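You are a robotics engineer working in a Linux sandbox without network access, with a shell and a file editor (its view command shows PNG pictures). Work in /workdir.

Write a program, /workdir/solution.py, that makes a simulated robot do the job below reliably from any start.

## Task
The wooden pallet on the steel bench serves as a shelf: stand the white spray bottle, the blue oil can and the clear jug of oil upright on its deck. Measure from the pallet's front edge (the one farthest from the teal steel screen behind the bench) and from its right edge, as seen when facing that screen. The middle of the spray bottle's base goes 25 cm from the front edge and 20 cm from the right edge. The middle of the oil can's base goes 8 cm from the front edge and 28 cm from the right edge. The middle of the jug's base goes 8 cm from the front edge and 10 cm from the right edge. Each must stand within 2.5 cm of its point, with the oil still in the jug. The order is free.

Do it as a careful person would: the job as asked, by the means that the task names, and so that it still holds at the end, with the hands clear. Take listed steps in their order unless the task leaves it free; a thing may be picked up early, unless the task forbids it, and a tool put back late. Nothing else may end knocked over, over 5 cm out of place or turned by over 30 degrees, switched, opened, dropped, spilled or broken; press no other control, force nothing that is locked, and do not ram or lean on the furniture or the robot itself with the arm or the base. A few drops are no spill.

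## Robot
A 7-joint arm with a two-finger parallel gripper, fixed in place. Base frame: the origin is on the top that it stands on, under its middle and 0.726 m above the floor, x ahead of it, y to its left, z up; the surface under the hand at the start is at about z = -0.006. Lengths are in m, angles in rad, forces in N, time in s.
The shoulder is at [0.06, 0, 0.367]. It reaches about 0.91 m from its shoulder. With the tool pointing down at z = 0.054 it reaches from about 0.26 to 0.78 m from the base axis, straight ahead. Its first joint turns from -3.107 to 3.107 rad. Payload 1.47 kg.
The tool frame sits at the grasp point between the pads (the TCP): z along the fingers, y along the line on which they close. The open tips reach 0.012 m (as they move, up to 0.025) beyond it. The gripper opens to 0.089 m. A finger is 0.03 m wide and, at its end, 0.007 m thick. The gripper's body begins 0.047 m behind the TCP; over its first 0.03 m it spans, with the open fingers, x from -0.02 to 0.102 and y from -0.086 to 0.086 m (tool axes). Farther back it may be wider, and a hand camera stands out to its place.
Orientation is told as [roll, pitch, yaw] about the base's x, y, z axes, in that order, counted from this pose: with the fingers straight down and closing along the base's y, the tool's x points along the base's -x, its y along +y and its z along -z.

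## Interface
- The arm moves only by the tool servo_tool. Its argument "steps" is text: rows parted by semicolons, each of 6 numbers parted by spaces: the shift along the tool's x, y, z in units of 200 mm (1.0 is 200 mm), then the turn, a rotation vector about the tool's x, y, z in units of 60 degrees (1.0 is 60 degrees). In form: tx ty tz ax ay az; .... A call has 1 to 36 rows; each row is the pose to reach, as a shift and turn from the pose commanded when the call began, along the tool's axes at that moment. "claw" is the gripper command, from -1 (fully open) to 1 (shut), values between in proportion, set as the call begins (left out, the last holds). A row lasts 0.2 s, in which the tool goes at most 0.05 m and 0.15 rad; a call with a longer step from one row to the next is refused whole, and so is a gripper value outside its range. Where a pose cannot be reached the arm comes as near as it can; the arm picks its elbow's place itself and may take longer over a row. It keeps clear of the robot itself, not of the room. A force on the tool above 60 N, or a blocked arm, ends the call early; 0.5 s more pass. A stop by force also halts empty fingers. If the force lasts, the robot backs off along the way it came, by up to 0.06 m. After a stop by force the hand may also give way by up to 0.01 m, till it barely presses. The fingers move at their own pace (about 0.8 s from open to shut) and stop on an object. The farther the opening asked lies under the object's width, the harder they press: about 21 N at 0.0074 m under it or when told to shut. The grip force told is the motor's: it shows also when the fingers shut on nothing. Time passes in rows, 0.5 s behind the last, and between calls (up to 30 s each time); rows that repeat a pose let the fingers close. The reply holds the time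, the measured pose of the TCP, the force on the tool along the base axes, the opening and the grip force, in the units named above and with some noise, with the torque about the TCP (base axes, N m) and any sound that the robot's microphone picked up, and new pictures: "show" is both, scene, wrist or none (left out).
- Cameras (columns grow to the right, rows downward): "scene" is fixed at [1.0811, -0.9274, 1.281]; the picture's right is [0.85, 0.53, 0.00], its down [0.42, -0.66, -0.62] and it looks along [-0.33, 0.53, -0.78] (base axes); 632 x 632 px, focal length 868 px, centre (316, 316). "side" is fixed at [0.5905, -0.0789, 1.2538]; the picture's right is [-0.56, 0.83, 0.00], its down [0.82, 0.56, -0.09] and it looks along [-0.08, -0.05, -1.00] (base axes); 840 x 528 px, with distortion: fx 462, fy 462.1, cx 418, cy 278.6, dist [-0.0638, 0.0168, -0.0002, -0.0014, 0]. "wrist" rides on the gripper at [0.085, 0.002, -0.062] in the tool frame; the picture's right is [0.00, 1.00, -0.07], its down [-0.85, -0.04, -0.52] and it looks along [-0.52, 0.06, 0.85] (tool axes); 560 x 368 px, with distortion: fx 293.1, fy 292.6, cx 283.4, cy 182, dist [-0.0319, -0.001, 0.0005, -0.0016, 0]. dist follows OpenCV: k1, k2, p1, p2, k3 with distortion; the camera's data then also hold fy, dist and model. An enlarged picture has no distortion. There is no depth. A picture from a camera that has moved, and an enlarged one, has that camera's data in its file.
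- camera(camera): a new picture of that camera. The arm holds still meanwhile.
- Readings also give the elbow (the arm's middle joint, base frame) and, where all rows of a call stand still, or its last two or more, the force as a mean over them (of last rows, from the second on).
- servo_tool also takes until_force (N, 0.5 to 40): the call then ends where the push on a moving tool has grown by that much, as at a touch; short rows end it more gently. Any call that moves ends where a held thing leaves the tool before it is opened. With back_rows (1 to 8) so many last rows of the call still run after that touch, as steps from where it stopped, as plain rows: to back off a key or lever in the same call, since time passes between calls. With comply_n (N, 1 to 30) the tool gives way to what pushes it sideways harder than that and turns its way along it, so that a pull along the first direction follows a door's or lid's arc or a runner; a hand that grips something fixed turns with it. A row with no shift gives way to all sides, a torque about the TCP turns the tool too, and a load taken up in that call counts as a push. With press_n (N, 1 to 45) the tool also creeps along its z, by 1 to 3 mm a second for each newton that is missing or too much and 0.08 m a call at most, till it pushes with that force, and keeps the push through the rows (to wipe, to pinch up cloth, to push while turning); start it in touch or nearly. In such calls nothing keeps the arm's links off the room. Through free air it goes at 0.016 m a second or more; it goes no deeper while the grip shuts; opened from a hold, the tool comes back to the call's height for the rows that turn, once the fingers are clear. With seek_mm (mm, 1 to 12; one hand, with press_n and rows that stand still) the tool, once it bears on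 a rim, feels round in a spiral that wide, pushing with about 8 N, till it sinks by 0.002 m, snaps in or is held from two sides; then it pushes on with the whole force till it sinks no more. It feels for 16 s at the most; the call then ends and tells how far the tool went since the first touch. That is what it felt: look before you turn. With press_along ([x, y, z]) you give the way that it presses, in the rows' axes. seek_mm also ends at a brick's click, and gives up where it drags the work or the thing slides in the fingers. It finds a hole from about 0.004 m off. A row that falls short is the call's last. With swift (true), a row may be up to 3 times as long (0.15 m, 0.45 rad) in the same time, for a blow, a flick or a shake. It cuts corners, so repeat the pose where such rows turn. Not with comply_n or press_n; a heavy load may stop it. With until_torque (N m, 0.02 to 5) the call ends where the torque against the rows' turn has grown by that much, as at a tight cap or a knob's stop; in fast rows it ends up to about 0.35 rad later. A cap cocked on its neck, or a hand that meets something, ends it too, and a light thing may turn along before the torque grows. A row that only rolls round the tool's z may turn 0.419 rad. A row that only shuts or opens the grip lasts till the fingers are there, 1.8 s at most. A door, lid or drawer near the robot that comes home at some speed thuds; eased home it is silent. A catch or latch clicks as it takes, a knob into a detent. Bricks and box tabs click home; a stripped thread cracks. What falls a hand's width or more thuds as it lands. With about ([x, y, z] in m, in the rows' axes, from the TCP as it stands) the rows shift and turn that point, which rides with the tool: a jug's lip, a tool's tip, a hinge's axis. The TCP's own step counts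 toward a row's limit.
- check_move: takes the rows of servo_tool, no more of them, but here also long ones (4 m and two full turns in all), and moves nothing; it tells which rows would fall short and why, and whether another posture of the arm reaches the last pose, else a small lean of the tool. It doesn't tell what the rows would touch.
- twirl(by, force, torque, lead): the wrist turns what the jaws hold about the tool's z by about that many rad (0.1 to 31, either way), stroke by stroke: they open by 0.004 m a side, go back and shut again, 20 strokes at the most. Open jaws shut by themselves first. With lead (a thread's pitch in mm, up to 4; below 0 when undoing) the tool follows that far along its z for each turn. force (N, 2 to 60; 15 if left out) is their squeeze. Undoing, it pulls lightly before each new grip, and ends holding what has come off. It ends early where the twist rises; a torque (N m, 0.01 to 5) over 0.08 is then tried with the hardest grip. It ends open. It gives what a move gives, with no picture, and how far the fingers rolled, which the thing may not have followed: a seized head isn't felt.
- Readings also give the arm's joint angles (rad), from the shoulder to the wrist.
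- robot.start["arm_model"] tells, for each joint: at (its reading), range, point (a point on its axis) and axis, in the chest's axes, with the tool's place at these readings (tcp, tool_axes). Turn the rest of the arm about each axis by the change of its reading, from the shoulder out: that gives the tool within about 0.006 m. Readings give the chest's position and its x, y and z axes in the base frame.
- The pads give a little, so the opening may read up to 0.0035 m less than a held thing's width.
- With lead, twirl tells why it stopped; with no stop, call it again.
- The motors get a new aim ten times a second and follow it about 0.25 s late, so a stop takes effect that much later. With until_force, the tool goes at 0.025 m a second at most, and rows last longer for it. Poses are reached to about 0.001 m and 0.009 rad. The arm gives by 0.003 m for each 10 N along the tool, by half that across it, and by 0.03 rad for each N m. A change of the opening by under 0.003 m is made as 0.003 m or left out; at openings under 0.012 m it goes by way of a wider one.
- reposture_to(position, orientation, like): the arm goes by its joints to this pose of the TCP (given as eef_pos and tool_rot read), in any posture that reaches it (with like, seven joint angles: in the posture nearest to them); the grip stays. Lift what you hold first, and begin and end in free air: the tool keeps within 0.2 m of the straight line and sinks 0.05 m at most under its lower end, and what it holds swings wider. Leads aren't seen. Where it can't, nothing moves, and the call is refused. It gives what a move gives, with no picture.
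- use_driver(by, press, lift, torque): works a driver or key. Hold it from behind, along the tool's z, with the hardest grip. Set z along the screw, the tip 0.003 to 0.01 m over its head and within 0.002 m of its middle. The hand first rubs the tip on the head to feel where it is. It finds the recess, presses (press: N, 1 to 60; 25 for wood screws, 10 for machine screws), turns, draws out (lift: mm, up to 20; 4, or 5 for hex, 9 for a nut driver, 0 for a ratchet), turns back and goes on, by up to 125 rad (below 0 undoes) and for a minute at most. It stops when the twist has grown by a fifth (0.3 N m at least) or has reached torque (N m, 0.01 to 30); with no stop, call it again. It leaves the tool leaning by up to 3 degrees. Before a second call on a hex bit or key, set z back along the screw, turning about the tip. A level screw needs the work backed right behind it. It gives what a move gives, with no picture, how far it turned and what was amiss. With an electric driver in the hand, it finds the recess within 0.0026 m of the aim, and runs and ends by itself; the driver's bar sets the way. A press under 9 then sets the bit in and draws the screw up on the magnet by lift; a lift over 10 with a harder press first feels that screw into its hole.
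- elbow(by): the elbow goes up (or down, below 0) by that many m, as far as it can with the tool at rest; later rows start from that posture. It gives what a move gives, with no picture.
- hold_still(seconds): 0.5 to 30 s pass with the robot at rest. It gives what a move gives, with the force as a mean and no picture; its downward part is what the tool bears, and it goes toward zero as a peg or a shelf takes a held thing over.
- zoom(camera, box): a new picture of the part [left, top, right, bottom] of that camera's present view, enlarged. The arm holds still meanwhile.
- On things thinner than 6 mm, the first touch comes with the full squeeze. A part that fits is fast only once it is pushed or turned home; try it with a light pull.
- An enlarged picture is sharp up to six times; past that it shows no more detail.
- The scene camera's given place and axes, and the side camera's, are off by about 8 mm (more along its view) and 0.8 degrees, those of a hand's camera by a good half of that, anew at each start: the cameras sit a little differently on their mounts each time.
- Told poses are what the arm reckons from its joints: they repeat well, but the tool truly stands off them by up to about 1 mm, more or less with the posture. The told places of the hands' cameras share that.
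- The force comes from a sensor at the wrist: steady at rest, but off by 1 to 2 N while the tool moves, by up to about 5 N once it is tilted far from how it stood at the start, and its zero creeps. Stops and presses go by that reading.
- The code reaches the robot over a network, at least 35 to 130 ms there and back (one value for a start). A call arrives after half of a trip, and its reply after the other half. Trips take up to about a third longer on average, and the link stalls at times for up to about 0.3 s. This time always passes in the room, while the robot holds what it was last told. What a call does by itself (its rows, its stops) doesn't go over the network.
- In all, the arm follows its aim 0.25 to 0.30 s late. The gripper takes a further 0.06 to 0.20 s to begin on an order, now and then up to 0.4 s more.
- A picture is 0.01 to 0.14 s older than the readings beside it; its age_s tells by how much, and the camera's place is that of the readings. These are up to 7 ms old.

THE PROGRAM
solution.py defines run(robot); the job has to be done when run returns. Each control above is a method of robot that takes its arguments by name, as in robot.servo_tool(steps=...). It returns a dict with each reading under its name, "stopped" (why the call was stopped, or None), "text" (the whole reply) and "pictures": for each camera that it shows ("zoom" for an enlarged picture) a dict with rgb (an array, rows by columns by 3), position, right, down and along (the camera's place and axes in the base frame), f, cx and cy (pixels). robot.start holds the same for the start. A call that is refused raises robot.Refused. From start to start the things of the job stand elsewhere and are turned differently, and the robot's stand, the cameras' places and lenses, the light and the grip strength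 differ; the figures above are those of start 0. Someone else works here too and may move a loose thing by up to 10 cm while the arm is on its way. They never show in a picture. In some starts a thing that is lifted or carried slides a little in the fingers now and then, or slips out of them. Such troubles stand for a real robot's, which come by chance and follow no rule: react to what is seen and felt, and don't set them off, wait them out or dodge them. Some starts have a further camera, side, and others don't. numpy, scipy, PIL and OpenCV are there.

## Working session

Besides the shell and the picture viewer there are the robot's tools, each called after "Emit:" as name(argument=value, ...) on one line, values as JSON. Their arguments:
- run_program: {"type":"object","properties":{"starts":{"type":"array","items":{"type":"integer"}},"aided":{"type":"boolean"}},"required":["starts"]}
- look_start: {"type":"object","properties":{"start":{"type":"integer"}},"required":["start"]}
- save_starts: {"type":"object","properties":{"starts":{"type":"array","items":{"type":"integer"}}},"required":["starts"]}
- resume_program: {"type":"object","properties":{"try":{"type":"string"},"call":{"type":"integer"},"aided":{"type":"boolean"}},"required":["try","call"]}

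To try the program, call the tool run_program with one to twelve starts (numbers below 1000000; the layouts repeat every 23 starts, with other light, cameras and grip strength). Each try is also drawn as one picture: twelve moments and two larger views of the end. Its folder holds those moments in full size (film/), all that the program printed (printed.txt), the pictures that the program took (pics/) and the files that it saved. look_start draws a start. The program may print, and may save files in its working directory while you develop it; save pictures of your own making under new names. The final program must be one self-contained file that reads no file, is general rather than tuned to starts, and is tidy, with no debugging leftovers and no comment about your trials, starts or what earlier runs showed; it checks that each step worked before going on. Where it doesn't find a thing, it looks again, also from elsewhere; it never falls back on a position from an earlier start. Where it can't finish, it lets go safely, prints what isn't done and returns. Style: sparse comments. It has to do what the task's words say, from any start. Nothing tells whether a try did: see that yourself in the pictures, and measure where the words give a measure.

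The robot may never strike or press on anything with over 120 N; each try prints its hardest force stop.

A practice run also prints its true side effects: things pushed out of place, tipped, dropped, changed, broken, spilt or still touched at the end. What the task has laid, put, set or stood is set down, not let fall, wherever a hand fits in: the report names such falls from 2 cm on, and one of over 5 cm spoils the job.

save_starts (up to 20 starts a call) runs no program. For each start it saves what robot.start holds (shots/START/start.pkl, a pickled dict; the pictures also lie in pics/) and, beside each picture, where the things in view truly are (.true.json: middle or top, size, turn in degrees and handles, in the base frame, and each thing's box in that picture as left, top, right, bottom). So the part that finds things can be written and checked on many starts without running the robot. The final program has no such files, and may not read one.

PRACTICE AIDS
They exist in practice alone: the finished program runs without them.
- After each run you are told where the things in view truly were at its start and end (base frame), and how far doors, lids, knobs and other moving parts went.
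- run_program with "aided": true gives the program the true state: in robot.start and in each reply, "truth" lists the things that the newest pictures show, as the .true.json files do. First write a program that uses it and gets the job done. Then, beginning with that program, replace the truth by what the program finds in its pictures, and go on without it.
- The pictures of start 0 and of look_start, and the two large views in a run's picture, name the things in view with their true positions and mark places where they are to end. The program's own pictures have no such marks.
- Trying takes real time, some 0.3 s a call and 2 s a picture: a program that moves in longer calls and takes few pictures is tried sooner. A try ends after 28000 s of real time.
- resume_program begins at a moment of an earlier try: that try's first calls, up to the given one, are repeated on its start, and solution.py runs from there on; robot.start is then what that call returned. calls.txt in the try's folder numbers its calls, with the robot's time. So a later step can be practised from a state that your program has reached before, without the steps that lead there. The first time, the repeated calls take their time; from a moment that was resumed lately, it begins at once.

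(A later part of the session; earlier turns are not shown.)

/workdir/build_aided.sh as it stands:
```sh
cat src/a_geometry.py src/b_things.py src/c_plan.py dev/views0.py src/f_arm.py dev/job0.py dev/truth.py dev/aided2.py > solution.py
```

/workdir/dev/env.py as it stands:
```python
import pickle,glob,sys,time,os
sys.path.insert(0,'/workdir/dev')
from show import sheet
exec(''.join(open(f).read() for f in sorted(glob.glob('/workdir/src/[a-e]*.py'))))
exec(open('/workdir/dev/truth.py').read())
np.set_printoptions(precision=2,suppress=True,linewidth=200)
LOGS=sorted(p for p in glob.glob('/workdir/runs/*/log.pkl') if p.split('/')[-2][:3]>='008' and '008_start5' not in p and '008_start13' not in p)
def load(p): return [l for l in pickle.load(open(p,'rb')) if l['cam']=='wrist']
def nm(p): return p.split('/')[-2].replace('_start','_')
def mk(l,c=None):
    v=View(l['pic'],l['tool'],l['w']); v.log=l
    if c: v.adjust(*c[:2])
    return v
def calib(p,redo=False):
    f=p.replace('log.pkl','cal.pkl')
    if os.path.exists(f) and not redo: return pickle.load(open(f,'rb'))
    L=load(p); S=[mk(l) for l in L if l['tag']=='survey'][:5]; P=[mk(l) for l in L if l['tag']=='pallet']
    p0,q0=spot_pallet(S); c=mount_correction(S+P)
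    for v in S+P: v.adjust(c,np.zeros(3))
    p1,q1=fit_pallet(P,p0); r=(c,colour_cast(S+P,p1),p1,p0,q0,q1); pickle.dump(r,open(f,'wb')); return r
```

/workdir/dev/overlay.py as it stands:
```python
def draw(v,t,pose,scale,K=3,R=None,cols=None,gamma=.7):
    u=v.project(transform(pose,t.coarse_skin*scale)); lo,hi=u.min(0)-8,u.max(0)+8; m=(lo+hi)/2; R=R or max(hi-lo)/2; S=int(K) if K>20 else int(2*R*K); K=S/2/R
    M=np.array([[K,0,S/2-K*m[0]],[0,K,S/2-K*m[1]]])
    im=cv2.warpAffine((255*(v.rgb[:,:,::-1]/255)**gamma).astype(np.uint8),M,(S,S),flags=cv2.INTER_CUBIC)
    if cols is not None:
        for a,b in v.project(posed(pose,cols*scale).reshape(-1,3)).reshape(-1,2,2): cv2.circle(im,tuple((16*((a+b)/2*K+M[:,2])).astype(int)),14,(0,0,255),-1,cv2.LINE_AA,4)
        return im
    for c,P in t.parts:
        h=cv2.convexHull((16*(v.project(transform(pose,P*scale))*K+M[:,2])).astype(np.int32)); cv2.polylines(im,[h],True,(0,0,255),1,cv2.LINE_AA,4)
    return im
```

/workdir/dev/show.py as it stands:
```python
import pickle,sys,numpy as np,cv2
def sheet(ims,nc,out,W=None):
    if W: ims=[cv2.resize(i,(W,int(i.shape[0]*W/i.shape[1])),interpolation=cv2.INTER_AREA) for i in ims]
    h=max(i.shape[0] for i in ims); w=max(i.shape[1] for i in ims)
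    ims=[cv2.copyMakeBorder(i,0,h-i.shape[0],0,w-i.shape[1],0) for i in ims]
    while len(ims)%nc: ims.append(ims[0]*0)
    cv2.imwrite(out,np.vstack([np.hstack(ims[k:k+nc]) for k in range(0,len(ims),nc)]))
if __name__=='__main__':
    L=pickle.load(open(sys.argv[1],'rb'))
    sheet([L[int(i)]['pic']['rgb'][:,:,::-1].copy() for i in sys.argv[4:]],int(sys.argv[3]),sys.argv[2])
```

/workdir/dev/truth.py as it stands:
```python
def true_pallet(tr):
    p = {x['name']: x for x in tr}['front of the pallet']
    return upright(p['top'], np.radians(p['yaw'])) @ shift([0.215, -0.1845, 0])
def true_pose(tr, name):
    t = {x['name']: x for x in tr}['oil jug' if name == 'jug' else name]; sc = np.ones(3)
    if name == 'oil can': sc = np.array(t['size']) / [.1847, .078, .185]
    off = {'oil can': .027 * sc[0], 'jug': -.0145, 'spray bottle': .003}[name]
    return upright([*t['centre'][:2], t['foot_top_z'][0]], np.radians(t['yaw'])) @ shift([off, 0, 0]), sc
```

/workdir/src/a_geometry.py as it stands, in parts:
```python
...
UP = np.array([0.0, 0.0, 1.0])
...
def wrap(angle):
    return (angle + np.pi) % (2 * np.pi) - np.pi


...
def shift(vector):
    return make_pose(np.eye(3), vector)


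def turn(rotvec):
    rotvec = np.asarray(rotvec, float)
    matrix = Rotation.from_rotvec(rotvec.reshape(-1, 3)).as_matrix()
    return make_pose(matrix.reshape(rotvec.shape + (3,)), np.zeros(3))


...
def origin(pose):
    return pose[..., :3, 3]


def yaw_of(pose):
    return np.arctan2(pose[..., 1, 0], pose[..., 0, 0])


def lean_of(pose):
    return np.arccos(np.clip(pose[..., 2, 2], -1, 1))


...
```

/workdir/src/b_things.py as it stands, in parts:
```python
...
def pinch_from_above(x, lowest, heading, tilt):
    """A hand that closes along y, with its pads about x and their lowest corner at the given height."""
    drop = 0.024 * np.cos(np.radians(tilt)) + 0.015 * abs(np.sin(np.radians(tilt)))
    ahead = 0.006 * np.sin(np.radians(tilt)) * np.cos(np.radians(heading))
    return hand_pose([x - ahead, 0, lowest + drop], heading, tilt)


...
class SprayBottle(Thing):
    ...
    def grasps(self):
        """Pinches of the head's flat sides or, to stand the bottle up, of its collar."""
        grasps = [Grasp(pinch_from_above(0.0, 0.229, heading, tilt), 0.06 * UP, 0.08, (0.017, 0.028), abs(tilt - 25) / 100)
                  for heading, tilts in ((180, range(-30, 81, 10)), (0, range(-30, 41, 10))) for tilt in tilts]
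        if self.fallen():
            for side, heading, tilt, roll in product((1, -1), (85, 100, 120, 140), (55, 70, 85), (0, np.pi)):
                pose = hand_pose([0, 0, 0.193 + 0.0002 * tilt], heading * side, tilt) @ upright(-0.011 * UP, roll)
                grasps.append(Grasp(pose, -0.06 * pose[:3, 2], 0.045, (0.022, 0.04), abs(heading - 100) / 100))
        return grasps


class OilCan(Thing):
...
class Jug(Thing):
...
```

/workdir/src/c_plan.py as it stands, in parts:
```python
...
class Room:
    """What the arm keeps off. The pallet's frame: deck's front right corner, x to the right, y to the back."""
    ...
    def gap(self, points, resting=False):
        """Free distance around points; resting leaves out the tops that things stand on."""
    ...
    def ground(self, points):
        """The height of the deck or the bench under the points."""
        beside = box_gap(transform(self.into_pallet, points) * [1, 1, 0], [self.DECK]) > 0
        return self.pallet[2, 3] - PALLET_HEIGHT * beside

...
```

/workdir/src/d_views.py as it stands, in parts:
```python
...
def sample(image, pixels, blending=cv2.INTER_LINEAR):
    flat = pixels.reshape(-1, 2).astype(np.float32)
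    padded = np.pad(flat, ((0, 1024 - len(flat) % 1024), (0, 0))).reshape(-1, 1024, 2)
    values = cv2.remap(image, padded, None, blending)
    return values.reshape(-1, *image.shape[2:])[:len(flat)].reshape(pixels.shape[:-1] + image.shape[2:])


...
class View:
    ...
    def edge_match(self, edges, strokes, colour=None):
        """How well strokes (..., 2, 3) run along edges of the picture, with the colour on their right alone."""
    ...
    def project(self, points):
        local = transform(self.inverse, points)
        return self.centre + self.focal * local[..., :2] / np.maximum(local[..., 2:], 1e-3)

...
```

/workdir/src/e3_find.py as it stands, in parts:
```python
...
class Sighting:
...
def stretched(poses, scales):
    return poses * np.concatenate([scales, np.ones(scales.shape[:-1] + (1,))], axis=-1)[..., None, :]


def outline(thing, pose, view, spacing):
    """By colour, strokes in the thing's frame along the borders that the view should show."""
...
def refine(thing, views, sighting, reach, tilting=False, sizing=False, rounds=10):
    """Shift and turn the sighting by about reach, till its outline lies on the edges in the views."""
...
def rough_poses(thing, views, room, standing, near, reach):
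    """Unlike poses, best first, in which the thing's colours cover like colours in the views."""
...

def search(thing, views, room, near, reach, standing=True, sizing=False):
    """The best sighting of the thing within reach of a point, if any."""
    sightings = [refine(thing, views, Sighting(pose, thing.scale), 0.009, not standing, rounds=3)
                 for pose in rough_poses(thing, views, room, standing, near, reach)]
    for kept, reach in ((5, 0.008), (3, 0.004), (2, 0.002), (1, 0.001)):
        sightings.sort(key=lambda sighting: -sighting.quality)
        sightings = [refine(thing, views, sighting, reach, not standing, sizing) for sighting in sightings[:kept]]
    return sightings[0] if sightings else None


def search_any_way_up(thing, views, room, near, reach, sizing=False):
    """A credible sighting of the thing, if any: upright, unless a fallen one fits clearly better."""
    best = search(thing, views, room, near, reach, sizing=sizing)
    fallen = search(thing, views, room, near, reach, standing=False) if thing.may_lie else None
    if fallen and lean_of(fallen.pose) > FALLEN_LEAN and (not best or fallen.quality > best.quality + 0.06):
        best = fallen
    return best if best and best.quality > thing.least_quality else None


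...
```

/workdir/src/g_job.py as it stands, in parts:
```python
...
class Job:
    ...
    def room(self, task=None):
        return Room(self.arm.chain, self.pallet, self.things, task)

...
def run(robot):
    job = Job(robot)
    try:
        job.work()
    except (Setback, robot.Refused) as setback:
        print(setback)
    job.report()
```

```bash
cd /workdir && ls runs/012_start4; cat runs/012_start4/printed.txt | head; cut -c1-175 runs/012_start4/notes.txt | grep -v has_moved.*False | head -120
```

```text
calls.txt
film
film.png
notes.txt
pics
printed.txt
solution.py
trace.pkl
spray bottle: the jaws shut to 0.032 m
spray bottle: it left the hand
The spray bottle stands 7 mm from its point.
The oil can stands 3 mm from its point.
The jug stands 3 mm from its point.
  14.8   survey #5 -> 
  14.8   spot_pallet #5 -> [0.569 0.157 0.125] yaw -138.0 q 0.47
  26.6   fit_pallet #8 -> [0.583 0.173 0.12 ] yaw -140.8 q 1.40
  26.6  search spray bottle #8 -> at [ 0.607  0.254 -0.011] yaw -139 lean 0 s [1. 1.] q 0.75
  26.6  search spray bottle #8 -> at [0.715 0.338 0.059] yaw -90 lean 80 s [1. 1.] q 0.31
  26.6  search oil can #8 -> at [ 0.556  0.364 -0.01 ] yaw -51 lean 0 s [1. 1.] q 0.46
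  26.6  search oil can #8 -> at [0.555 0.359 0.007] yaw -50 lean 3 s [1. 1.] q 0.61
  26.6  search jug #8 -> at [1.016 0.322 0.12 ] yaw -170 lean 0 s [1. 1.] q 0.16
  50.4   search spray bottle #10 -> at [ 0.606  0.255 -0.011] yaw -139 lean 0 s [1.01 0.94] q 0.67
  50.4   search spray bottle #10 -> at [ 0.604  0.255 -0.008] yaw -136 lean 1 s [1. 1.] q 0.65
  50.4  measure spray bottle #10 -> None
  61.4   search oil can #12 -> at [ 0.554  0.362 -0.01 ] yaw -49 lean 0 s [1.06 1.06] q 0.72
  61.4   search oil can #12 -> at [0.551 0.366 0.005] yaw -49 lean 5 s [1. 1.] q 0.63
  61.4  measure oil can #12 -> None
  72.2   sweep #16 -> 
  72.2   search jug #16 -> at [1.024 0.325 0.12 ] yaw 155 lean 0 s [1. 1.] q 0.14
  88.0   survey #21 -> 
  88.0   search jug #21 -> at [ 0.249  0.063 -0.01 ] yaw 133 lean 0 s [1. 1.] q 0.36
  96.9   search jug #23 -> at [ 0.248  0.064 -0.01 ] yaw 65 lean 0 s [1.01 0.98] q 0.41
  96.9  measure jug #23 -> None
  96.9   plan_carry spray bottle #23 -> cost 0.65
  96.9  plan spray bottle #23 -> cost 0.65 [0.005 0.    0.256] [-0.766  0.    -0.643]
 108.6      search spray bottle #24 -> at [ 0.607  0.255 -0.012] yaw -139 lean 0 s [1.01 0.94] q 0.90
 108.6      search oil can #24 -> at [ 0.554  0.362 -0.01 ] yaw -49 lean 0 s [1.06 1.06] q 0.87
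 111.1    approach spray bottle servo_tool [0.6023, 0.2518, 0.3047] w 0.0888 g 0.1 F [-0.8, -0.2, -2.3] M [0.2, -0.27, -0.03]
 111.1      search spray bottle #25 -> at [ 0.607  0.255 -0.012] yaw -138 lean 0 s [1.01 0.94] q 1.02
 111.1      search oil can #25 -> at [ 0.554  0.362 -0.01 ] yaw -50 lean 0 s [1.06 1.06] q 0.79
 113.7    approach spray bottle servo_tool [0.6024, 0.2521, 0.3048] w 0.08 g 0.0 F [-0.6, -0.4, -2.4] M [0.23, -0.26, -0.01]
 116.7    approach spray bottle servo_tool [0.6025, 0.252, 0.2445] w 0.08 g 0.0 F [-0.9, 0.2, -2.6] M [0.18, -0.3, -0.07]
 116.7      search spray bottle #26 -> at [ 0.607  0.254 -0.012] yaw -138 lean 0 s [1.01 0.94] q 1.10
 116.7      search oil can #26 -> at [ 0.554  0.362 -0.01 ] yaw -49 lean 0 s [1.06 1.06] q 0.68
 116.7    plan_carry spray bottle #26 -> cost 0.12
 119.0    carry spray bottle hold_still [0.6025, 0.252, 0.2446] w 0.08 g 0.2 F [-0.9, 0.1, -2.5] M [0.18, -0.3, -0.07]
 120.8    carry spray bottle servo_tool [0.6026, 0.2517, 0.244] w 0.0316 g 25.0 F [-0.4, -0.8, -1.6] M [0.19, -0.25, -0.05]
 120.8   carry spray bottle RAISED Setback('the jaws shut to 0.032 m')
 122.7    let_go spray bottle servo_tool [0.6024, 0.252, 0.2442] w 0.0804 g 0.1 F [-0.5, -0.3, -2.4] M [0.22, -0.25, 0.0]
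 124.3    let_go spray bottle servo_tool [0.6027, 0.2517, 0.3051] w 0.0804 g 0.1 F [-0.5, 0.0, -2.6] M [0.2, -0.27, -0.03]
 137.3   search spray bottle #28 -> at [ 0.606  0.255 -0.012] yaw -139 lean 0 s [1.01 0.94] q 0.67
 137.3   search spray bottle #28 -> at [ 0.604  0.258 -0.01 ] yaw -138 lean 1 s [1.01 0.94] q 0.69
 137.3  measure spray bottle #28 -> None
 148.7   search oil can #30 -> at [ 0.554  0.362 -0.01 ] yaw -49 lean 0 s [1.04 1.06] q 0.67
 148.7   search oil can #30 -> at [ 0.554  0.362 -0.004] yaw -49 lean 0 s [1.06 1.06] q 0.82
 148.7  measure oil can #30 -> None
 158.2   search jug #32 -> at [ 0.248  0.062 -0.01 ] yaw 51 lean 0 s [1.   0.96] q 0.42
 158.2  measure jug #32 -> None
 158.2   plan_carry spray bottle #32 -> cost 0.74
 158.2  plan spray bottle #32 -> cost 0.74 [0.005 0.    0.254] [-0.866  0.    -0.5  ]
 166.4      search spray bottle #33 -> at [ 0.606  0.256 -0.012] yaw -140 lean 0 s [1.01 0.94] q 0.88
 166.4      search oil can #33 -> at [ 0.554  0.362 -0.01 ] yaw -49 lean 0 s [1.04 1.06] q 0.92
 168.7    approach spray bottle servo_tool [0.6021, 0.2521, 0.3025] w 0.0888 g 0.0 F [-0.6, 0.2, -2.7] M [0.22, -0.31, -0.06]
 168.7      search spray bottle #34 -> at [ 0.606  0.254 -0.012] yaw -138 lean 0 s [1.01 0.94] q 1.00
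 168.7      search oil can #34 -> at [ 0.555  0.362 -0.01 ] yaw -50 lean 0 s [1.04 1.06] q 0.81
 171.2    approach spray bottle servo_tool [0.6022, 0.2518, 0.3026] w 0.08 g 0.1 F [-0.7, 0.0, -2.7] M [0.23, -0.31, -0.06]
 174.2    approach spray bottle servo_tool [0.6021, 0.2522, 0.2423] w 0.08 g 0.0 F [-0.6, 0.0, -2.9] M [0.25, -0.34, -0.05]
 174.2      search spray bottle #35 -> at [ 0.606  0.254 -0.012] yaw -138 lean 0 s [1.01 0.94] q 1.30
 174.2    plan_carry spray bottle #35 -> cost 0.07
 176.0    carry spray bottle hold_still [0.602, 0.2521, 0.2422] w 0.08 g 0.2 F [-0.6, 0.1, -2.9] M [0.24, -0.33, -0.07]
 178.1    carry spray bottle servo_tool [0.6023, 0.2516, 0.2433] w 0.024 g 25.7 F [0.3, -0.6, 0.0] M [0.14, -0.38, -0.09]
 179.9    STOPPED stopped in row 5: the held thing left the tool; the commanded pose is now the measured one
 179.9    carry spray bottle servo_tool [0.6018, 0.2514, 0.3767] w 0.0 g 21.1 F [-0.9, -0.2, -2.7] M [0.25, -0.34, -0.06]
 181.0    carry spray bottle hold_still [0.6018, 0.2514, 0.3767] w 0.0 g 21.5 F [-0.9, -0.1, -2.8] M [0.24, -0.33, -0.06]
 181.0   carry spray bottle RAISED Setback('it left the hand')
 183.1    let_go spray bottle servo_tool [0.6018, 0.2514, 0.3765] w 0.08 g 0.1 F [-0.9, -0.2, -2.6] M [0.23, -0.32, -0.06]
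 184.7    let_go spray bottle servo_tool [0.6014, 0.2512, 0.4365] w 0.08 g 0.2 F [-1.1, 0.0, -2.8] M [0.25, -0.36, -0.09]
 197.2   search spray bottle #37 -> at [ 0.602  0.261 -0.012] yaw -140 lean 0 s [1.01 0.94] q 0.67
 197.2   search spray bottle #37 -> at [ 0.601  0.263 -0.011] yaw -139 lean 1 s [1.01 0.94] q 0.68
 197.2  measure spray bottle #37 -> None
 208.5   search oil can #39 -> at [ 0.554  0.362 -0.01 ] yaw -49 lean 0 s [1.06 1.06] q 0.67
 208.5   search oil can #39 -> at [ 0.554  0.362 -0.005] yaw -49 lean 1 s [1.04 1.06] q 0.76
 208.5  measure oil can #39 -> None
 217.2   search jug #41 -> at [ 0.248  0.063 -0.01 ] yaw 47 lean 0 s [1.   0.96] q 0.43
 217.2  measure jug #41 -> None
 217.2   plan_carry spray bottle #41 -> cost 0.68
 217.2  plan spray bottle #41 -> cost 0.68 [0.006 0.    0.251] [-0.94   0.    -0.342]
 224.7      search spray bottle #42 -> at [ 0.603  0.262 -0.012] yaw -141 lean 0 s [1.01 0.94] q 0.95
 224.7      search oil can #42 -> at [ 0.555  0.362 -0.01 ] yaw -49 lean 0 s [1.06 1.06] q 0.86
 228.0    approach spray bottle servo_tool [0.5981, 0.2572, 0.2999] w 0.0888 g 0.1 F [-1.0, -0.4, -3.3] M [0.32, -0.39, -0.04]
 228.0      search spray bottle #43 -> at [ 0.603  0.26  -0.012] yaw -138 lean 0 s [1.01 0.94] q 1.08
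 228.0      search oil can #43 -> at [ 0.555  0.362 -0.01 ] yaw -50 lean 0 s [1.06 1.06] q 0.85
 230.6    approach spray bottle servo_tool [0.598, 0.2564, 0.2997] w 0.08 g 0.0 F [-0.9, -0.1, -3.0] M [0.27, -0.36, -0.06]
 233.6    approach spray bottle servo_tool [0.5975, 0.2563, 0.2401] w 0.08 g 0.0 F [-0.8, -0.1, -3.2] M [0.3, -0.37, -0.05]
 233.6      search spray bottle #44 -> at [ 0.603  0.26  -0.012] yaw -138 lean 0 s [1.01 0.94] q 1.22
 233.6      search oil can #44 -> at [ 0.554  0.362 -0.01 ] yaw -49 lean 0 s [1.06 1.06] q 0.74
 233.6    plan_carry spray bottle #44 -> cost 0.05
 236.1    carry spray bottle hold_still [0.5973, 0.2564, 0.2402] w 0.08 g 0.1 F [-0.9, -0.1, -3.0] M [0.28, -0.35, -0.05]
 238.1    carry spray bottle servo_tool [0.5975, 0.2562, 0.2403] w 0.024 g 25.7 F [-0.9, -0.3, -2.3] M [0.03, -0.32, -0.04]
 242.8    carry spray bottle servo_tool [0.8908, 0.1048, 0.4] w 0.024 g 26.0 F [-0.8, 0.2, -10.9] M [0.04, -0.37, -0.04]
 243.9    carry spray bottle hold_still [0.8903, 0.1048, 0.4008] w 0.024 g 26.3 F [-0.9, 0.5, -10.8] M [0.02, -0.37, -0.08]
 246.1     STOPPED stopped in row 8: the force on the tool changed by as much as was asked; the commanded pos
 246.1     touch_down servo_tool [0.8907, 0.1055, 0.3769] w 0.024 g 26.0 F [-0.3, 0.4, -6.1] M [0.02, -0.44, -0.06]
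 247.2     touch_down hold_still [0.8907, 0.1055, 0.3769] w 0.024 g 25.6 F [-0.2, 0.5, -6.4] M [0.03, -0.46, -0.05]
 250.5    let_go spray bottle servo_tool [0.8912, 0.1058, 0.3761] w 0.0804 g 0.1 F [-0.7, 0.5, -3.1] M [0.03, -0.47, -0.07]
 252.2    let_go spray bottle servo_tool [0.8901, 0.105, 0.4358] w 0.0804 g 0.0 F [-0.7, 0.2, -3.1] M [0.06, -0.47, -0.04]
 260.6   search spray bottle #46 -> at [0.903 0.106 0.118] yaw -172 lean 0 s [1. 1.] q 0.55
 260.6   search spray bottle #46 -> at [0.904 0.102 0.119] yaw -175 lean 1 s [1.01 0.94] q 0.58
 260.6  measure spray bottle #46 -> None
 260.6   plan_carry oil can #46 -> cost 2.46
 260.6  plan oil can #46 -> cost 2.46 [-0.007  0.     0.166] [-0.766  0.    -0.643]
 269.8      search oil can #47 -> at [ 0.554  0.361 -0.01 ] yaw -50 lean 0 s [1.06 1.06] q 0.92
 272.5    approach oil can servo_tool [0.5497, 0.3673, 0.2259] w 0.0888 g 0.0 F [-0.1, 0.0, 1.2] M [-0.12, -0.09, 0.0]
 272.5      search oil can #48 -> at [ 0.554  0.361 -0.01 ] yaw -49 lean 0 s [1.06 1.06] q 0.88
 274.9    approach oil can servo_tool [0.5495, 0.3673, 0.2262] w 0.07 g 0.0 F [-0.5, -0.6, 1.3] M [-0.07, -0.14, -0.08]
 278.4    approach oil can servo_tool [0.5495, 0.3677, 0.1556] w 0.07 g 0.1 F [-0.2, -0.2, 1.2] M [-0.11, -0.1, -0.02]
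 278.4      search oil can #49 -> at [ 0.554  0.36  -0.01 ] yaw -49 lean 0 s [1.06 1.06] q 0.72
 278.4    plan_carry oil can #49 -> cost 1.74
 280.4    carry oil can hold_still [0.5492, 0.3675, 0.1564] w 0.07 g 0.0 F [-0.2, -0.1, 1.3] M [-0.13, -0.1, -0.01]
 282.5    carry oil can servo_tool [0.5491, 0.3675, 0.1563] w 0.0088 g 26.0 F [-0.8, -0.5, 1.3] M [-0.12, -0.11, -0.01]
 287.5    carry oil can servo_tool [0.8574, 0.2872, 0.3164] w 0.0088 g 26.0 F [-1.0, 0.5, -5.7] M [-0.07, -0.4, -0.04]
 288.6    carry oil can hold_still [0.8576, 0.2872, 0.316] w 0.0088 g 25.7 F [-0.9, 0.4, -5.4] M [-0.06, -0.35, -0.03]
 290.9     STOPPED stopped in row 8: the force on the tool changed by as much as was asked; the commanded pos
 290.9     touch_down servo_tool [0.8578, 0.2875, 0.2909] w 0.0088 g 25.9 F [-0.6, 0.1, -4.0] M [-0.04, -0.29, 0.0]
 291.9     touch_down hold_still [0.858, 0.2875, 0.291] w 0.0088 g 26.0 F [-0.7, 0.3, -5.3] M [-0.04, -0.32, -0.01]
 293.3     STOPPED stopped in row 4: the force on the tool changed by as much as was asked; the commanded pos
 293.3     touch_down servo_tool [0.8579, 0.2875, 0.2907] w 0.0088 g 25.8 F [-1.1, 0.6, -3.9] M [-0.06, -0.32, -0.04]
 294.4     touch_down hold_still [0.8575, 0.2868, 0.2906] w 0.0088 g 26.3 F [-0.4, 0.4, -5.3] M [-0.07, -0.3, -0.03]
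 296.4    let_go oil can servo_tool [0.8577, 0.2871, 0.2908] w 0.0696 g 0.0 F [-0.9, 1.0, -1.9] M [-0.1, -0.33, -0.09]
 298.4    let_go oil can servo_tool [0.8575, 0.2866, 0.3603] w 0.0696 g 0.0 F [-0.9, 0.5, -2.3] M [-0.06, -0.35, -0.04]
 314.3   search oil can #51 -> at [0.854 0.288 0.12 ] yaw 173 lean 0 s [1.08 1.01] q 0.46
 314.3   search oil can #51 -> at [0.852 0.288 0.125] yaw 174 lean 1 s [1.06 1.06] q 0.58
 314.3  measure oil can #51 -> None
```

View /workdir/runs/012_start4/film.png

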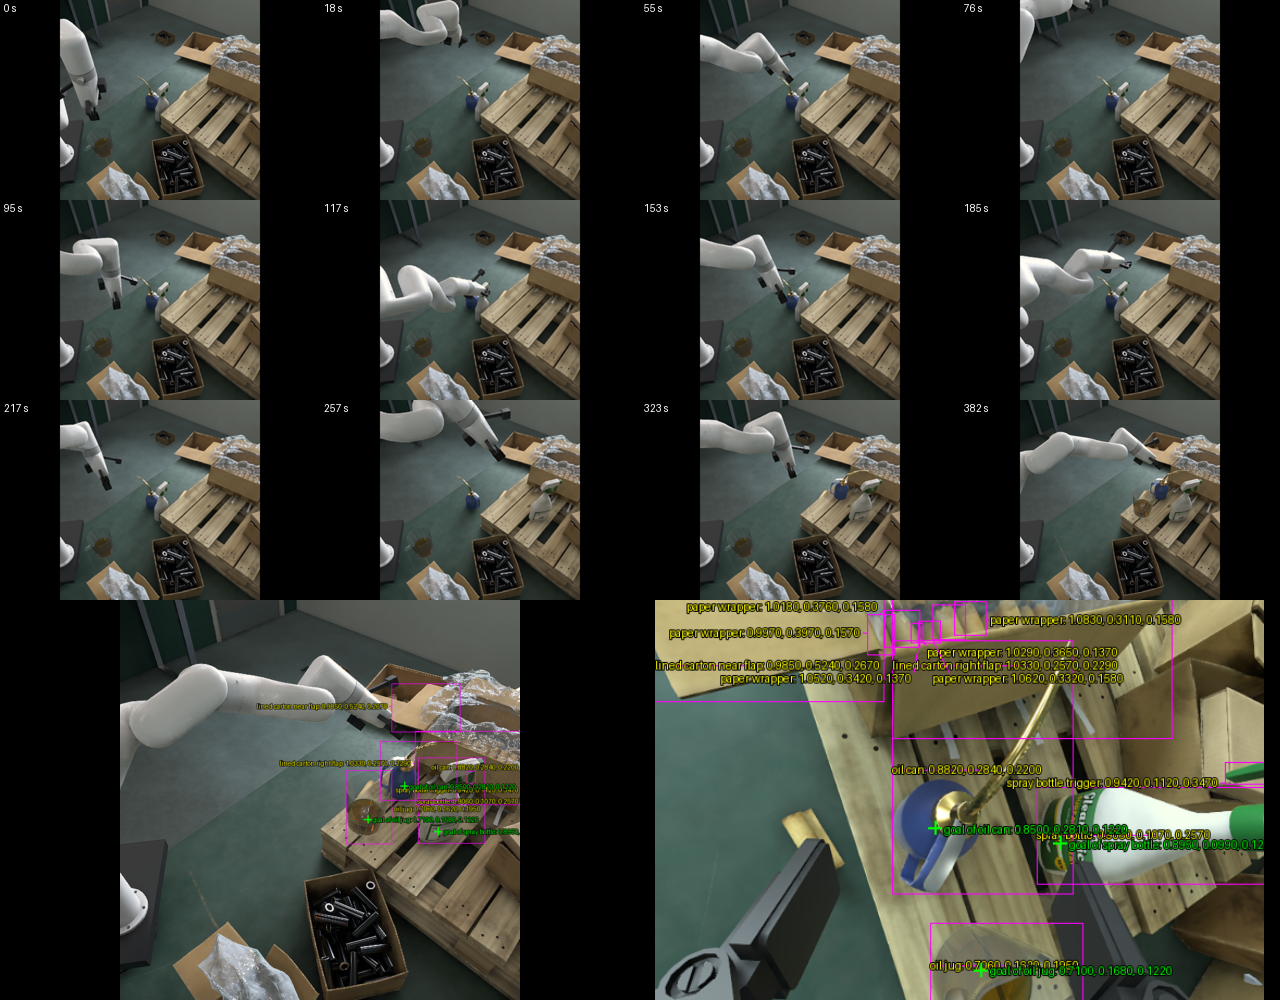

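```bash
cd /workdir && export OMP_NUM_THREADS=1 && cat >> dev/env.py <<'E'
def trace(run):
    T=pickle.load(open(glob.glob('/workdir/runs/%s/trace.pkl'%run.replace('_','_start'))[0],'rb'))
    for l in T['log']: l['pic']['rgb']=cv2.imdecode(l['pic']['rgb'],1)
    return T
def ol(v,t,s,K=400): return draw(v,t,s.pose,s.scale,K=K,cols=np.vstack(list(outline(t,stretched(s.pose,s.scale),v,.004).values())))
def br(s): return 'None' if s is None else '%s yaw %4.0f lean %2.0f s %s q %.2f'%((origin(s.pose)*1e3).round(),np.degrees(yaw_of(s.pose)),np.degrees(lean_of(s.pose)),s.scale,s.quality)
E
cat > dev/t3.py <<'E'
exec(open('/workdir/dev/env.py').read()); exec(open('/workdir/dev/overlay.py').read())
import json
print([[x['size'] for x in json.load(open(f'shots/{i}/pics/000_scene.true.json'))['things'] if x['name']=='oil can'][0] for i in range(24)])
T=trace('012_4'); c=T['cal']; L=T['log']; room=Room(None,c[2]); ims=[]
for t,ks in((Jug(),(21,22)),(OilCan(),(28,29))):
    V=[mk(L[k],c) for k in ks]; s=search(t,V,room,origin(V[0].tool),.4,sizing=True); print(br(s)); ims+=[ol(v,t,s,450) for v in V]
ims+=[cv2.resize(L[k]['pic']['rgb'][:,:,::-1],(450,296)) for k in (12,13)]
sheet(ims[::2]+ims[1::2],3,'v/a.jpg')
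E
python3 dev/t3.py
```

```text
[[0.172, 0.074, 0.172], [0.194, 0.081, 0.194], [0.185, 0.072, 0.186], [0.178, 0.082, 0.178], [0.195, 0.081, 0.195], [0.188, 0.077, 0.188], [0.179, 0.073, 0.18], [0.172, 0.077, 0.172], [0.196, 0.081, 0.196], [0.173, 0.077, 0.173], [0.195, 0.082, 0.195], [0.182, 0.084, 0.182], [0.192, 0.076, 0.192], [0.181, 0.082, 0.181], [0.192, 0.075, 0.192], [0.187, 0.078, 0.188], [0.186, 0.081, 0.186], [0.173, 0.082, 0.173], [0.187, 0.072, 0.188], [0.177, 0.077, 0.177], [0.177, 0.078, 0.177], [0.186, 0.074, 0.187], [0.184, 0.075, 0.184], [0.172, 0.074, 0.172]]
[248.  64. -10.] yaw   65 lean  0 s [1.01 0.98 1.01] q 0.41
[554. 362. -10.] yaw  -49 lean  0 s [1.05 1.06 1.05] q 0.67
```

View /workdir/v/a.jpg

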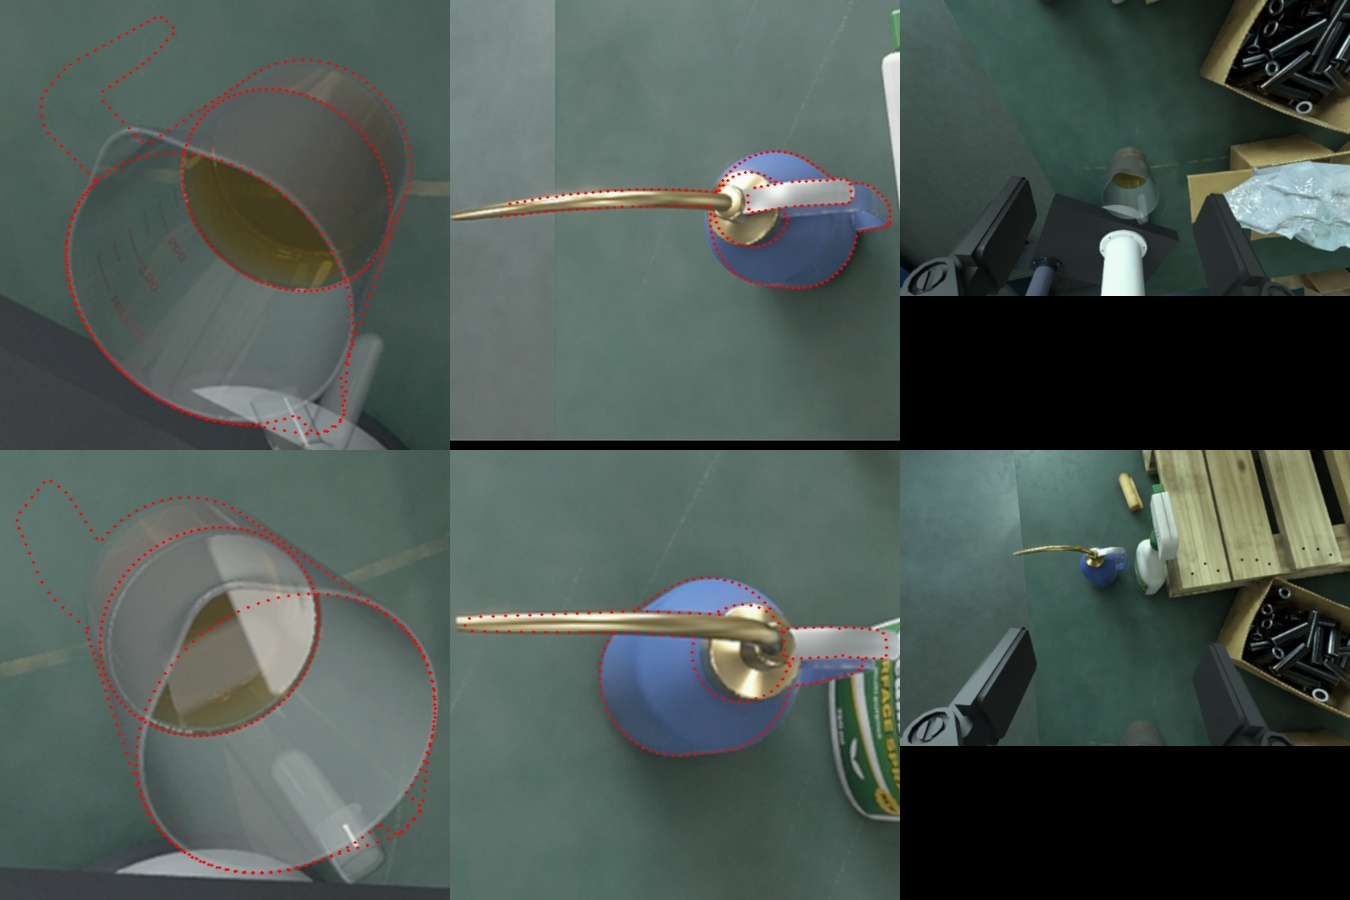

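```bash
cd /workdir && export OMP_NUM_THREADS=1 && python3 - <<'E'
s=open('src/e3_find.py').read()
i=s.index('def search(thing'); j=s.index('def search_any_way_up')
s=s[:i]+'''def rim_poses(thing, views, room, near, reach):
    """Upright poses in which the thing's rim lies on edges in the views, whatever the colours."""
    axis = np.arange(-reach, reach, 0.006)
    spots = (near + np.dstack([*np.meshgrid(axis, axis), np.zeros((len(axis), len(axis)))])).reshape(-1, 3)
    spots[:, 2] = room.ground(spots)
    spots = spots[room.gap(spots + 0.05 * UP, True) > 0.03]
    rim, scores = thing.lines["rim"][::5], np.zeros(len(spots))
    for view in views:
        shown = np.flatnonzero(sample(view.free, view.project(spots + rim.mean(axis=(0, 1)))))
        for part in np.split(shown, range(5000, len(shown), 5000)):
            scores[part] += view.edge_match(view.edges["soft"], spots[part, None, None] + rim).mean(1)
    poses = []
    while len(poses) < 10 and len(spots):
        best = spots[np.argmax(scores)]
        poses.append(shift(best))
        apart = np.linalg.norm(spots - best, axis=1) > 0.04
        spots, scores = spots[apart], scores[apart]
    return poses


def search(thing, views, room, near, reach, standing=True, sizing=False):
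    """The best sighting of the thing within reach of a point, if any."""
    def tried(poses):
        return [refine(thing, views, Sighting(pose, thing.scale), 0.009, not standing, rounds=3) for pose in poses]

    def best_refined(sightings, count, reach):
        sightings = sorted(sightings, key=lambda sighting: -sighting.quality)[:count]
        return [refine(thing, views, sighting, reach, not standing, sizing) for sighting in sightings]

    sightings = tried(rough_poses(thing, views, room, standing, near, reach))
    if "rim" in thing.lines:
        sightings += tried(rim_poses(thing, views, room, near, reach))
    if not sightings:
        return None
    sightings = best_refined(best_refined(sightings, 6, 0.008), 4, 0.003)
    leader = max(sightings, key=lambda sighting: sighting.quality)
    turned = tried(leader.pose @ turn(np.outer(np.radians(range(20, 360, 20)), UP)))
    sightings += best_refined(best_refined(turned, 4, 0.005), 3, 0.003)
    return best_refined(best_refined(sightings, 2, 0.002), 1, 0.001)[0]


'''+s[j:]
open('src/e3_find.py','w').write(s)
s=open('src/b_things.py').read()
s=s.replace('pinch_from_above(0.0, 0.229,','pinch_from_above(0.0, 0.234,')
open('src/b_things.py','w').write(s)
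E
cat > dev/t3.py <<'E'
exec(open('/workdir/dev/env.py').read()); exec(open('/workdir/dev/overlay.py').read())
T=trace('012_4'); c=T['cal']; L=T['log']; room=Room(None,c[2]); t=Jug()
for ks in((21,22),(12,13,14,15),range(16,21),range(5)):
    t0=time.time(); V=[mk(L[k],c) for k in ks]; s=search(t,V,room,origin(V[0].tool),.4 if len(V)==2 else 1.2); print(br(s),time.time()-t0)
E
((python3 dev/t3.py; python3 dev/tfind.py close) > /tmp/a.txt 2>&1 & python3 dev/tfind.py survey > /tmp/b.txt 2>&1; wait); cat /tmp/a.txt; echo; cat /tmp/b.txt
```

```text
[248.  63. -10.] yaw -136 lean  0 s [1. 1. 1.] q 0.49 2.347693681716919
[247.  61. -10.] yaw -137 lean  0 s [1. 1. 1.] q 0.55 2.580859661102295
[249.  63. -10.] yaw -137 lean  0 s [1. 1. 1.] q 0.41 4.547852039337158
[249.  63. -10.] yaw -137 lean  0 s [1. 1. 1.] q 0.41 4.53572154045105
008_4      -1    0   -1° s  1 -10 q0.69 |    2    1   -1° s  3   1 q0.81 |   -0    0    1° s -0  -1 q0.64 6.5s
009_0      -0   -1   -1° s  1  -7 q0.84 |    0    1    1° s  3   1 q0.83 |    2   -0   -1° s -1  -2 q0.51 6.9s
009_13     -1    1    1° s -0   1 q0.76 |    1    1    1° s  1   2 q0.78 |    1    1    2° s -1  -3 q0.53 7.0s
009_5      -1    0   -2° s  3   3 q0.70 |    1    1    1° s  1   2 q0.83 |    1   -0   -1° s -1  -2 q0.59 6.7s
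009_6       0   -0   -0° s  1  -9 q0.72 |    1   -0    1° s  3   1 q0.69 |    1   -1   -2° s -1  -2 q0.48 7.0s
010_107     0   -0   -1° s  1  -8 q0.78 |    1    1   -0° s  2   2 q0.73 |   -0    0    1° s  0  -0 q0.58 7.1s
010_17     -0   -0    1° s  0  -4 q0.46 |   -1   -0   -1° s  2  -1 q0.64 |   -1    1    1° s -0  -0 q0.51 7.6s
010_208    -1   -0    1° s  0   1 q0.78 |   -1    0    0° s  2   1 q0.68 |   -1   -1   -2° s  1  -0 q0.54 6.8s
010_309    -2    1    2° s -0   0 q0.76 |    2   -1   -1° s  2   0 q0.70 |   -0    0    2° s  0  -1 q0.70 6.8s
010_410     1   -1   -1° s  1  -8 q0.80 |   -0    0    1° s  1   1 q0.80 |    0   -1 -101° s  0  -3 q0.60 BAD 7.0s
010_511    -1    1    0° s -0  -5 q0.63 |    2    0    1° s  2   1 q0.88 |    1    1   -1° s -1  -2 q0.61 6.7s
010_612    -1    1    2° s -0   0 q0.75 |    0    0    1° s  1   2 q0.82 |    0    1   -2° s -1  -3 q0.51 6.3s
010_713    -0    0    2° s  1  -3 q0.77 |   -2    1    1° s  2   2 q0.77 |    2   -1    0° s -0   0 q0.57 6.4s

008_4      -3    2   -0° s  0   0 q0.90 |    3    2   -1° s -5  -4 q0.70 |  975  538   60° s  0   0 q0.15 BAD 8.3s
009_0      -1    0    0° s  0   0 q0.99 |   -2   -2    2° s  7   5 q0.52 |    1   -0    6° s  0   0 q0.45 10.6s
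009_13     -1    0    1° s  0   0 q0.82 |    1    1    1° s  2  -5 q0.67 |    1   -2    2° s  0   0 q0.51 10.7s
009_5      -2   -0   -0° s  0   0 q0.88 |    2    2   -0° s -2   1 q0.60 |    3    0    1° s  0   0 q0.42 9.9s
009_6      -0   -0    1° s  0   0 q1.00 |    1    0   -0° s  3   6 q0.67 |    1    3   -6° s  0   0 q0.39 10.3s
010_107    -2    0    1° s  0   0 q0.88 |    1    3   -1° s -2   0 q0.56 |    0    1   -2° s  0   0 q0.46 11.1s
010_17      2   -1    1° s  0   0 q0.56 |   -1    1   -1° s  6  -5 q0.63 |    0    5   -5° s  0   0 q0.55 8.5s
010_208    -3    1    2° s  0   0 q0.91 |    1   -1   48° s -5  -4 q0.50 BAD |    0   -1   -0° s  0   0 q0.43 10.2s
010_309    -1    1    1° s  0   0 q0.96 |   -1    2   -3° s -5  -5 q0.46 |   -0    0    1° s  0   0 q0.59 10.5s
010_410    -1   -1    0° s  0   0 q0.87 |   -1   -1    2° s  4   1 q0.62 |    1    0   -1° s  0   0 q0.61 10.4s
010_511    -2    1   -0° s  0   0 q0.99 |    5    1   -0° s -2   1 q0.62 |   -1   -1    7° s  0   0 q0.34 9.8s
010_612    -2   -0    0° s  0   0 q0.93 |   -1    3    2° s -4   4 q0.52 |    1    3   -0° s  0   0 q0.54 10.0s
010_713    -3   -1    1° s  0   0 q0.95 |   -3   -0    1° s  7   5 q0.52 |    0   -2    2° s  0   0 q0.50 12.2s
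```

```bash
cd /workdir && export OMP_NUM_THREADS=1 && cat > dev/t3.py <<'E'
exec(open('/workdir/dev/env.py').read()); exec(open('/workdir/dev/overlay.py').read())
t=Jug(); ims=[]
for p in LOGS:
    L=load(p); c=calib(p); room=Room(None,c[2]); A=[l for l in L if l['tag']==t.name][:2]; V=[mk(l,c) for l in A]; P,sc=true_pose(A[0]['truth'],t.name)
    R=[]
    for a in range(0,360,15):
        s=refine(t,V,refine(t,V,Sighting(P@turn(np.radians(a)*UP),sc),.003,rounds=5),.001,rounds=4)
        n=sum(len(x) for v in V for x in outline(t,s.pose,v,.004).values()); R.append((abs(np.degrees(wrap(yaw_of(s.pose)-yaw_of(P)))),s.quality,n,s))
    W=[r for r in R if r[0]>12]; w=max(W,key=lambda r:r[1]); w2=max(W,key=lambda r:(r[1]-.15)*r[2])
    print(nm(p),'true q%.2f n%d | wrong %3.0f q%.2f n%d | ratio q %.2f ev %.2f'%(*R[0][1:3],*w[:3],R[0][1]/w[1],(R[0][1]-.15)*R[0][2]/(w2[1]-.15)/w2[2]))
    if '410' in p: ims=[ol(v,t,s,380) for s in (R[0][3],w[3]) for v in V]
sheet(ims,4,'v/a.jpg')
E
python3 dev/t3.py
```

```text
008_4 true q0.48 n694 | wrong  56 q0.47 n681 | ratio q 1.02 ev 1.05
009_0 true q0.52 n674 | wrong  58 q0.48 n696 | ratio q 1.07 ev 1.07
009_13 true q0.48 n683 | wrong  58 q0.44 n673 | ratio q 1.09 ev 1.15
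009_5 true q0.50 n666 | wrong  37 q0.46 n696 | ratio q 1.09 ev 1.08
009_6 true q0.49 n676 | wrong  33 q0.44 n690 | ratio q 1.13 ev 1.17
010_107 true q0.51 n687 | wrong  53 q0.47 n692 | ratio q 1.08 ev 1.11
010_17 true q0.50 n714 | wrong 178 q0.45 n679 | ratio q 1.12 ev 1.24
010_208 true q0.49 n676 | wrong  59 q0.47 n685 | ratio q 1.05 ev 1.06
010_309 true q0.60 n675 | wrong  69 q0.57 n693 | ratio q 1.04 ev 1.03
010_410 true q0.51 n692 | wrong 102 q0.50 n679 | ratio q 1.02 ev 1.04
010_511 true q0.43 n665 | wrong  23 q0.39 n671 | ratio q 1.10 ev 1.14
010_612 true q0.38 n712 | wrong 112 q0.35 n677 | ratio q 1.10 ev 1.19
010_713 true q0.53 n672 | wrong  20 q0.50 n666 | ratio q 1.06 ev 1.07
```

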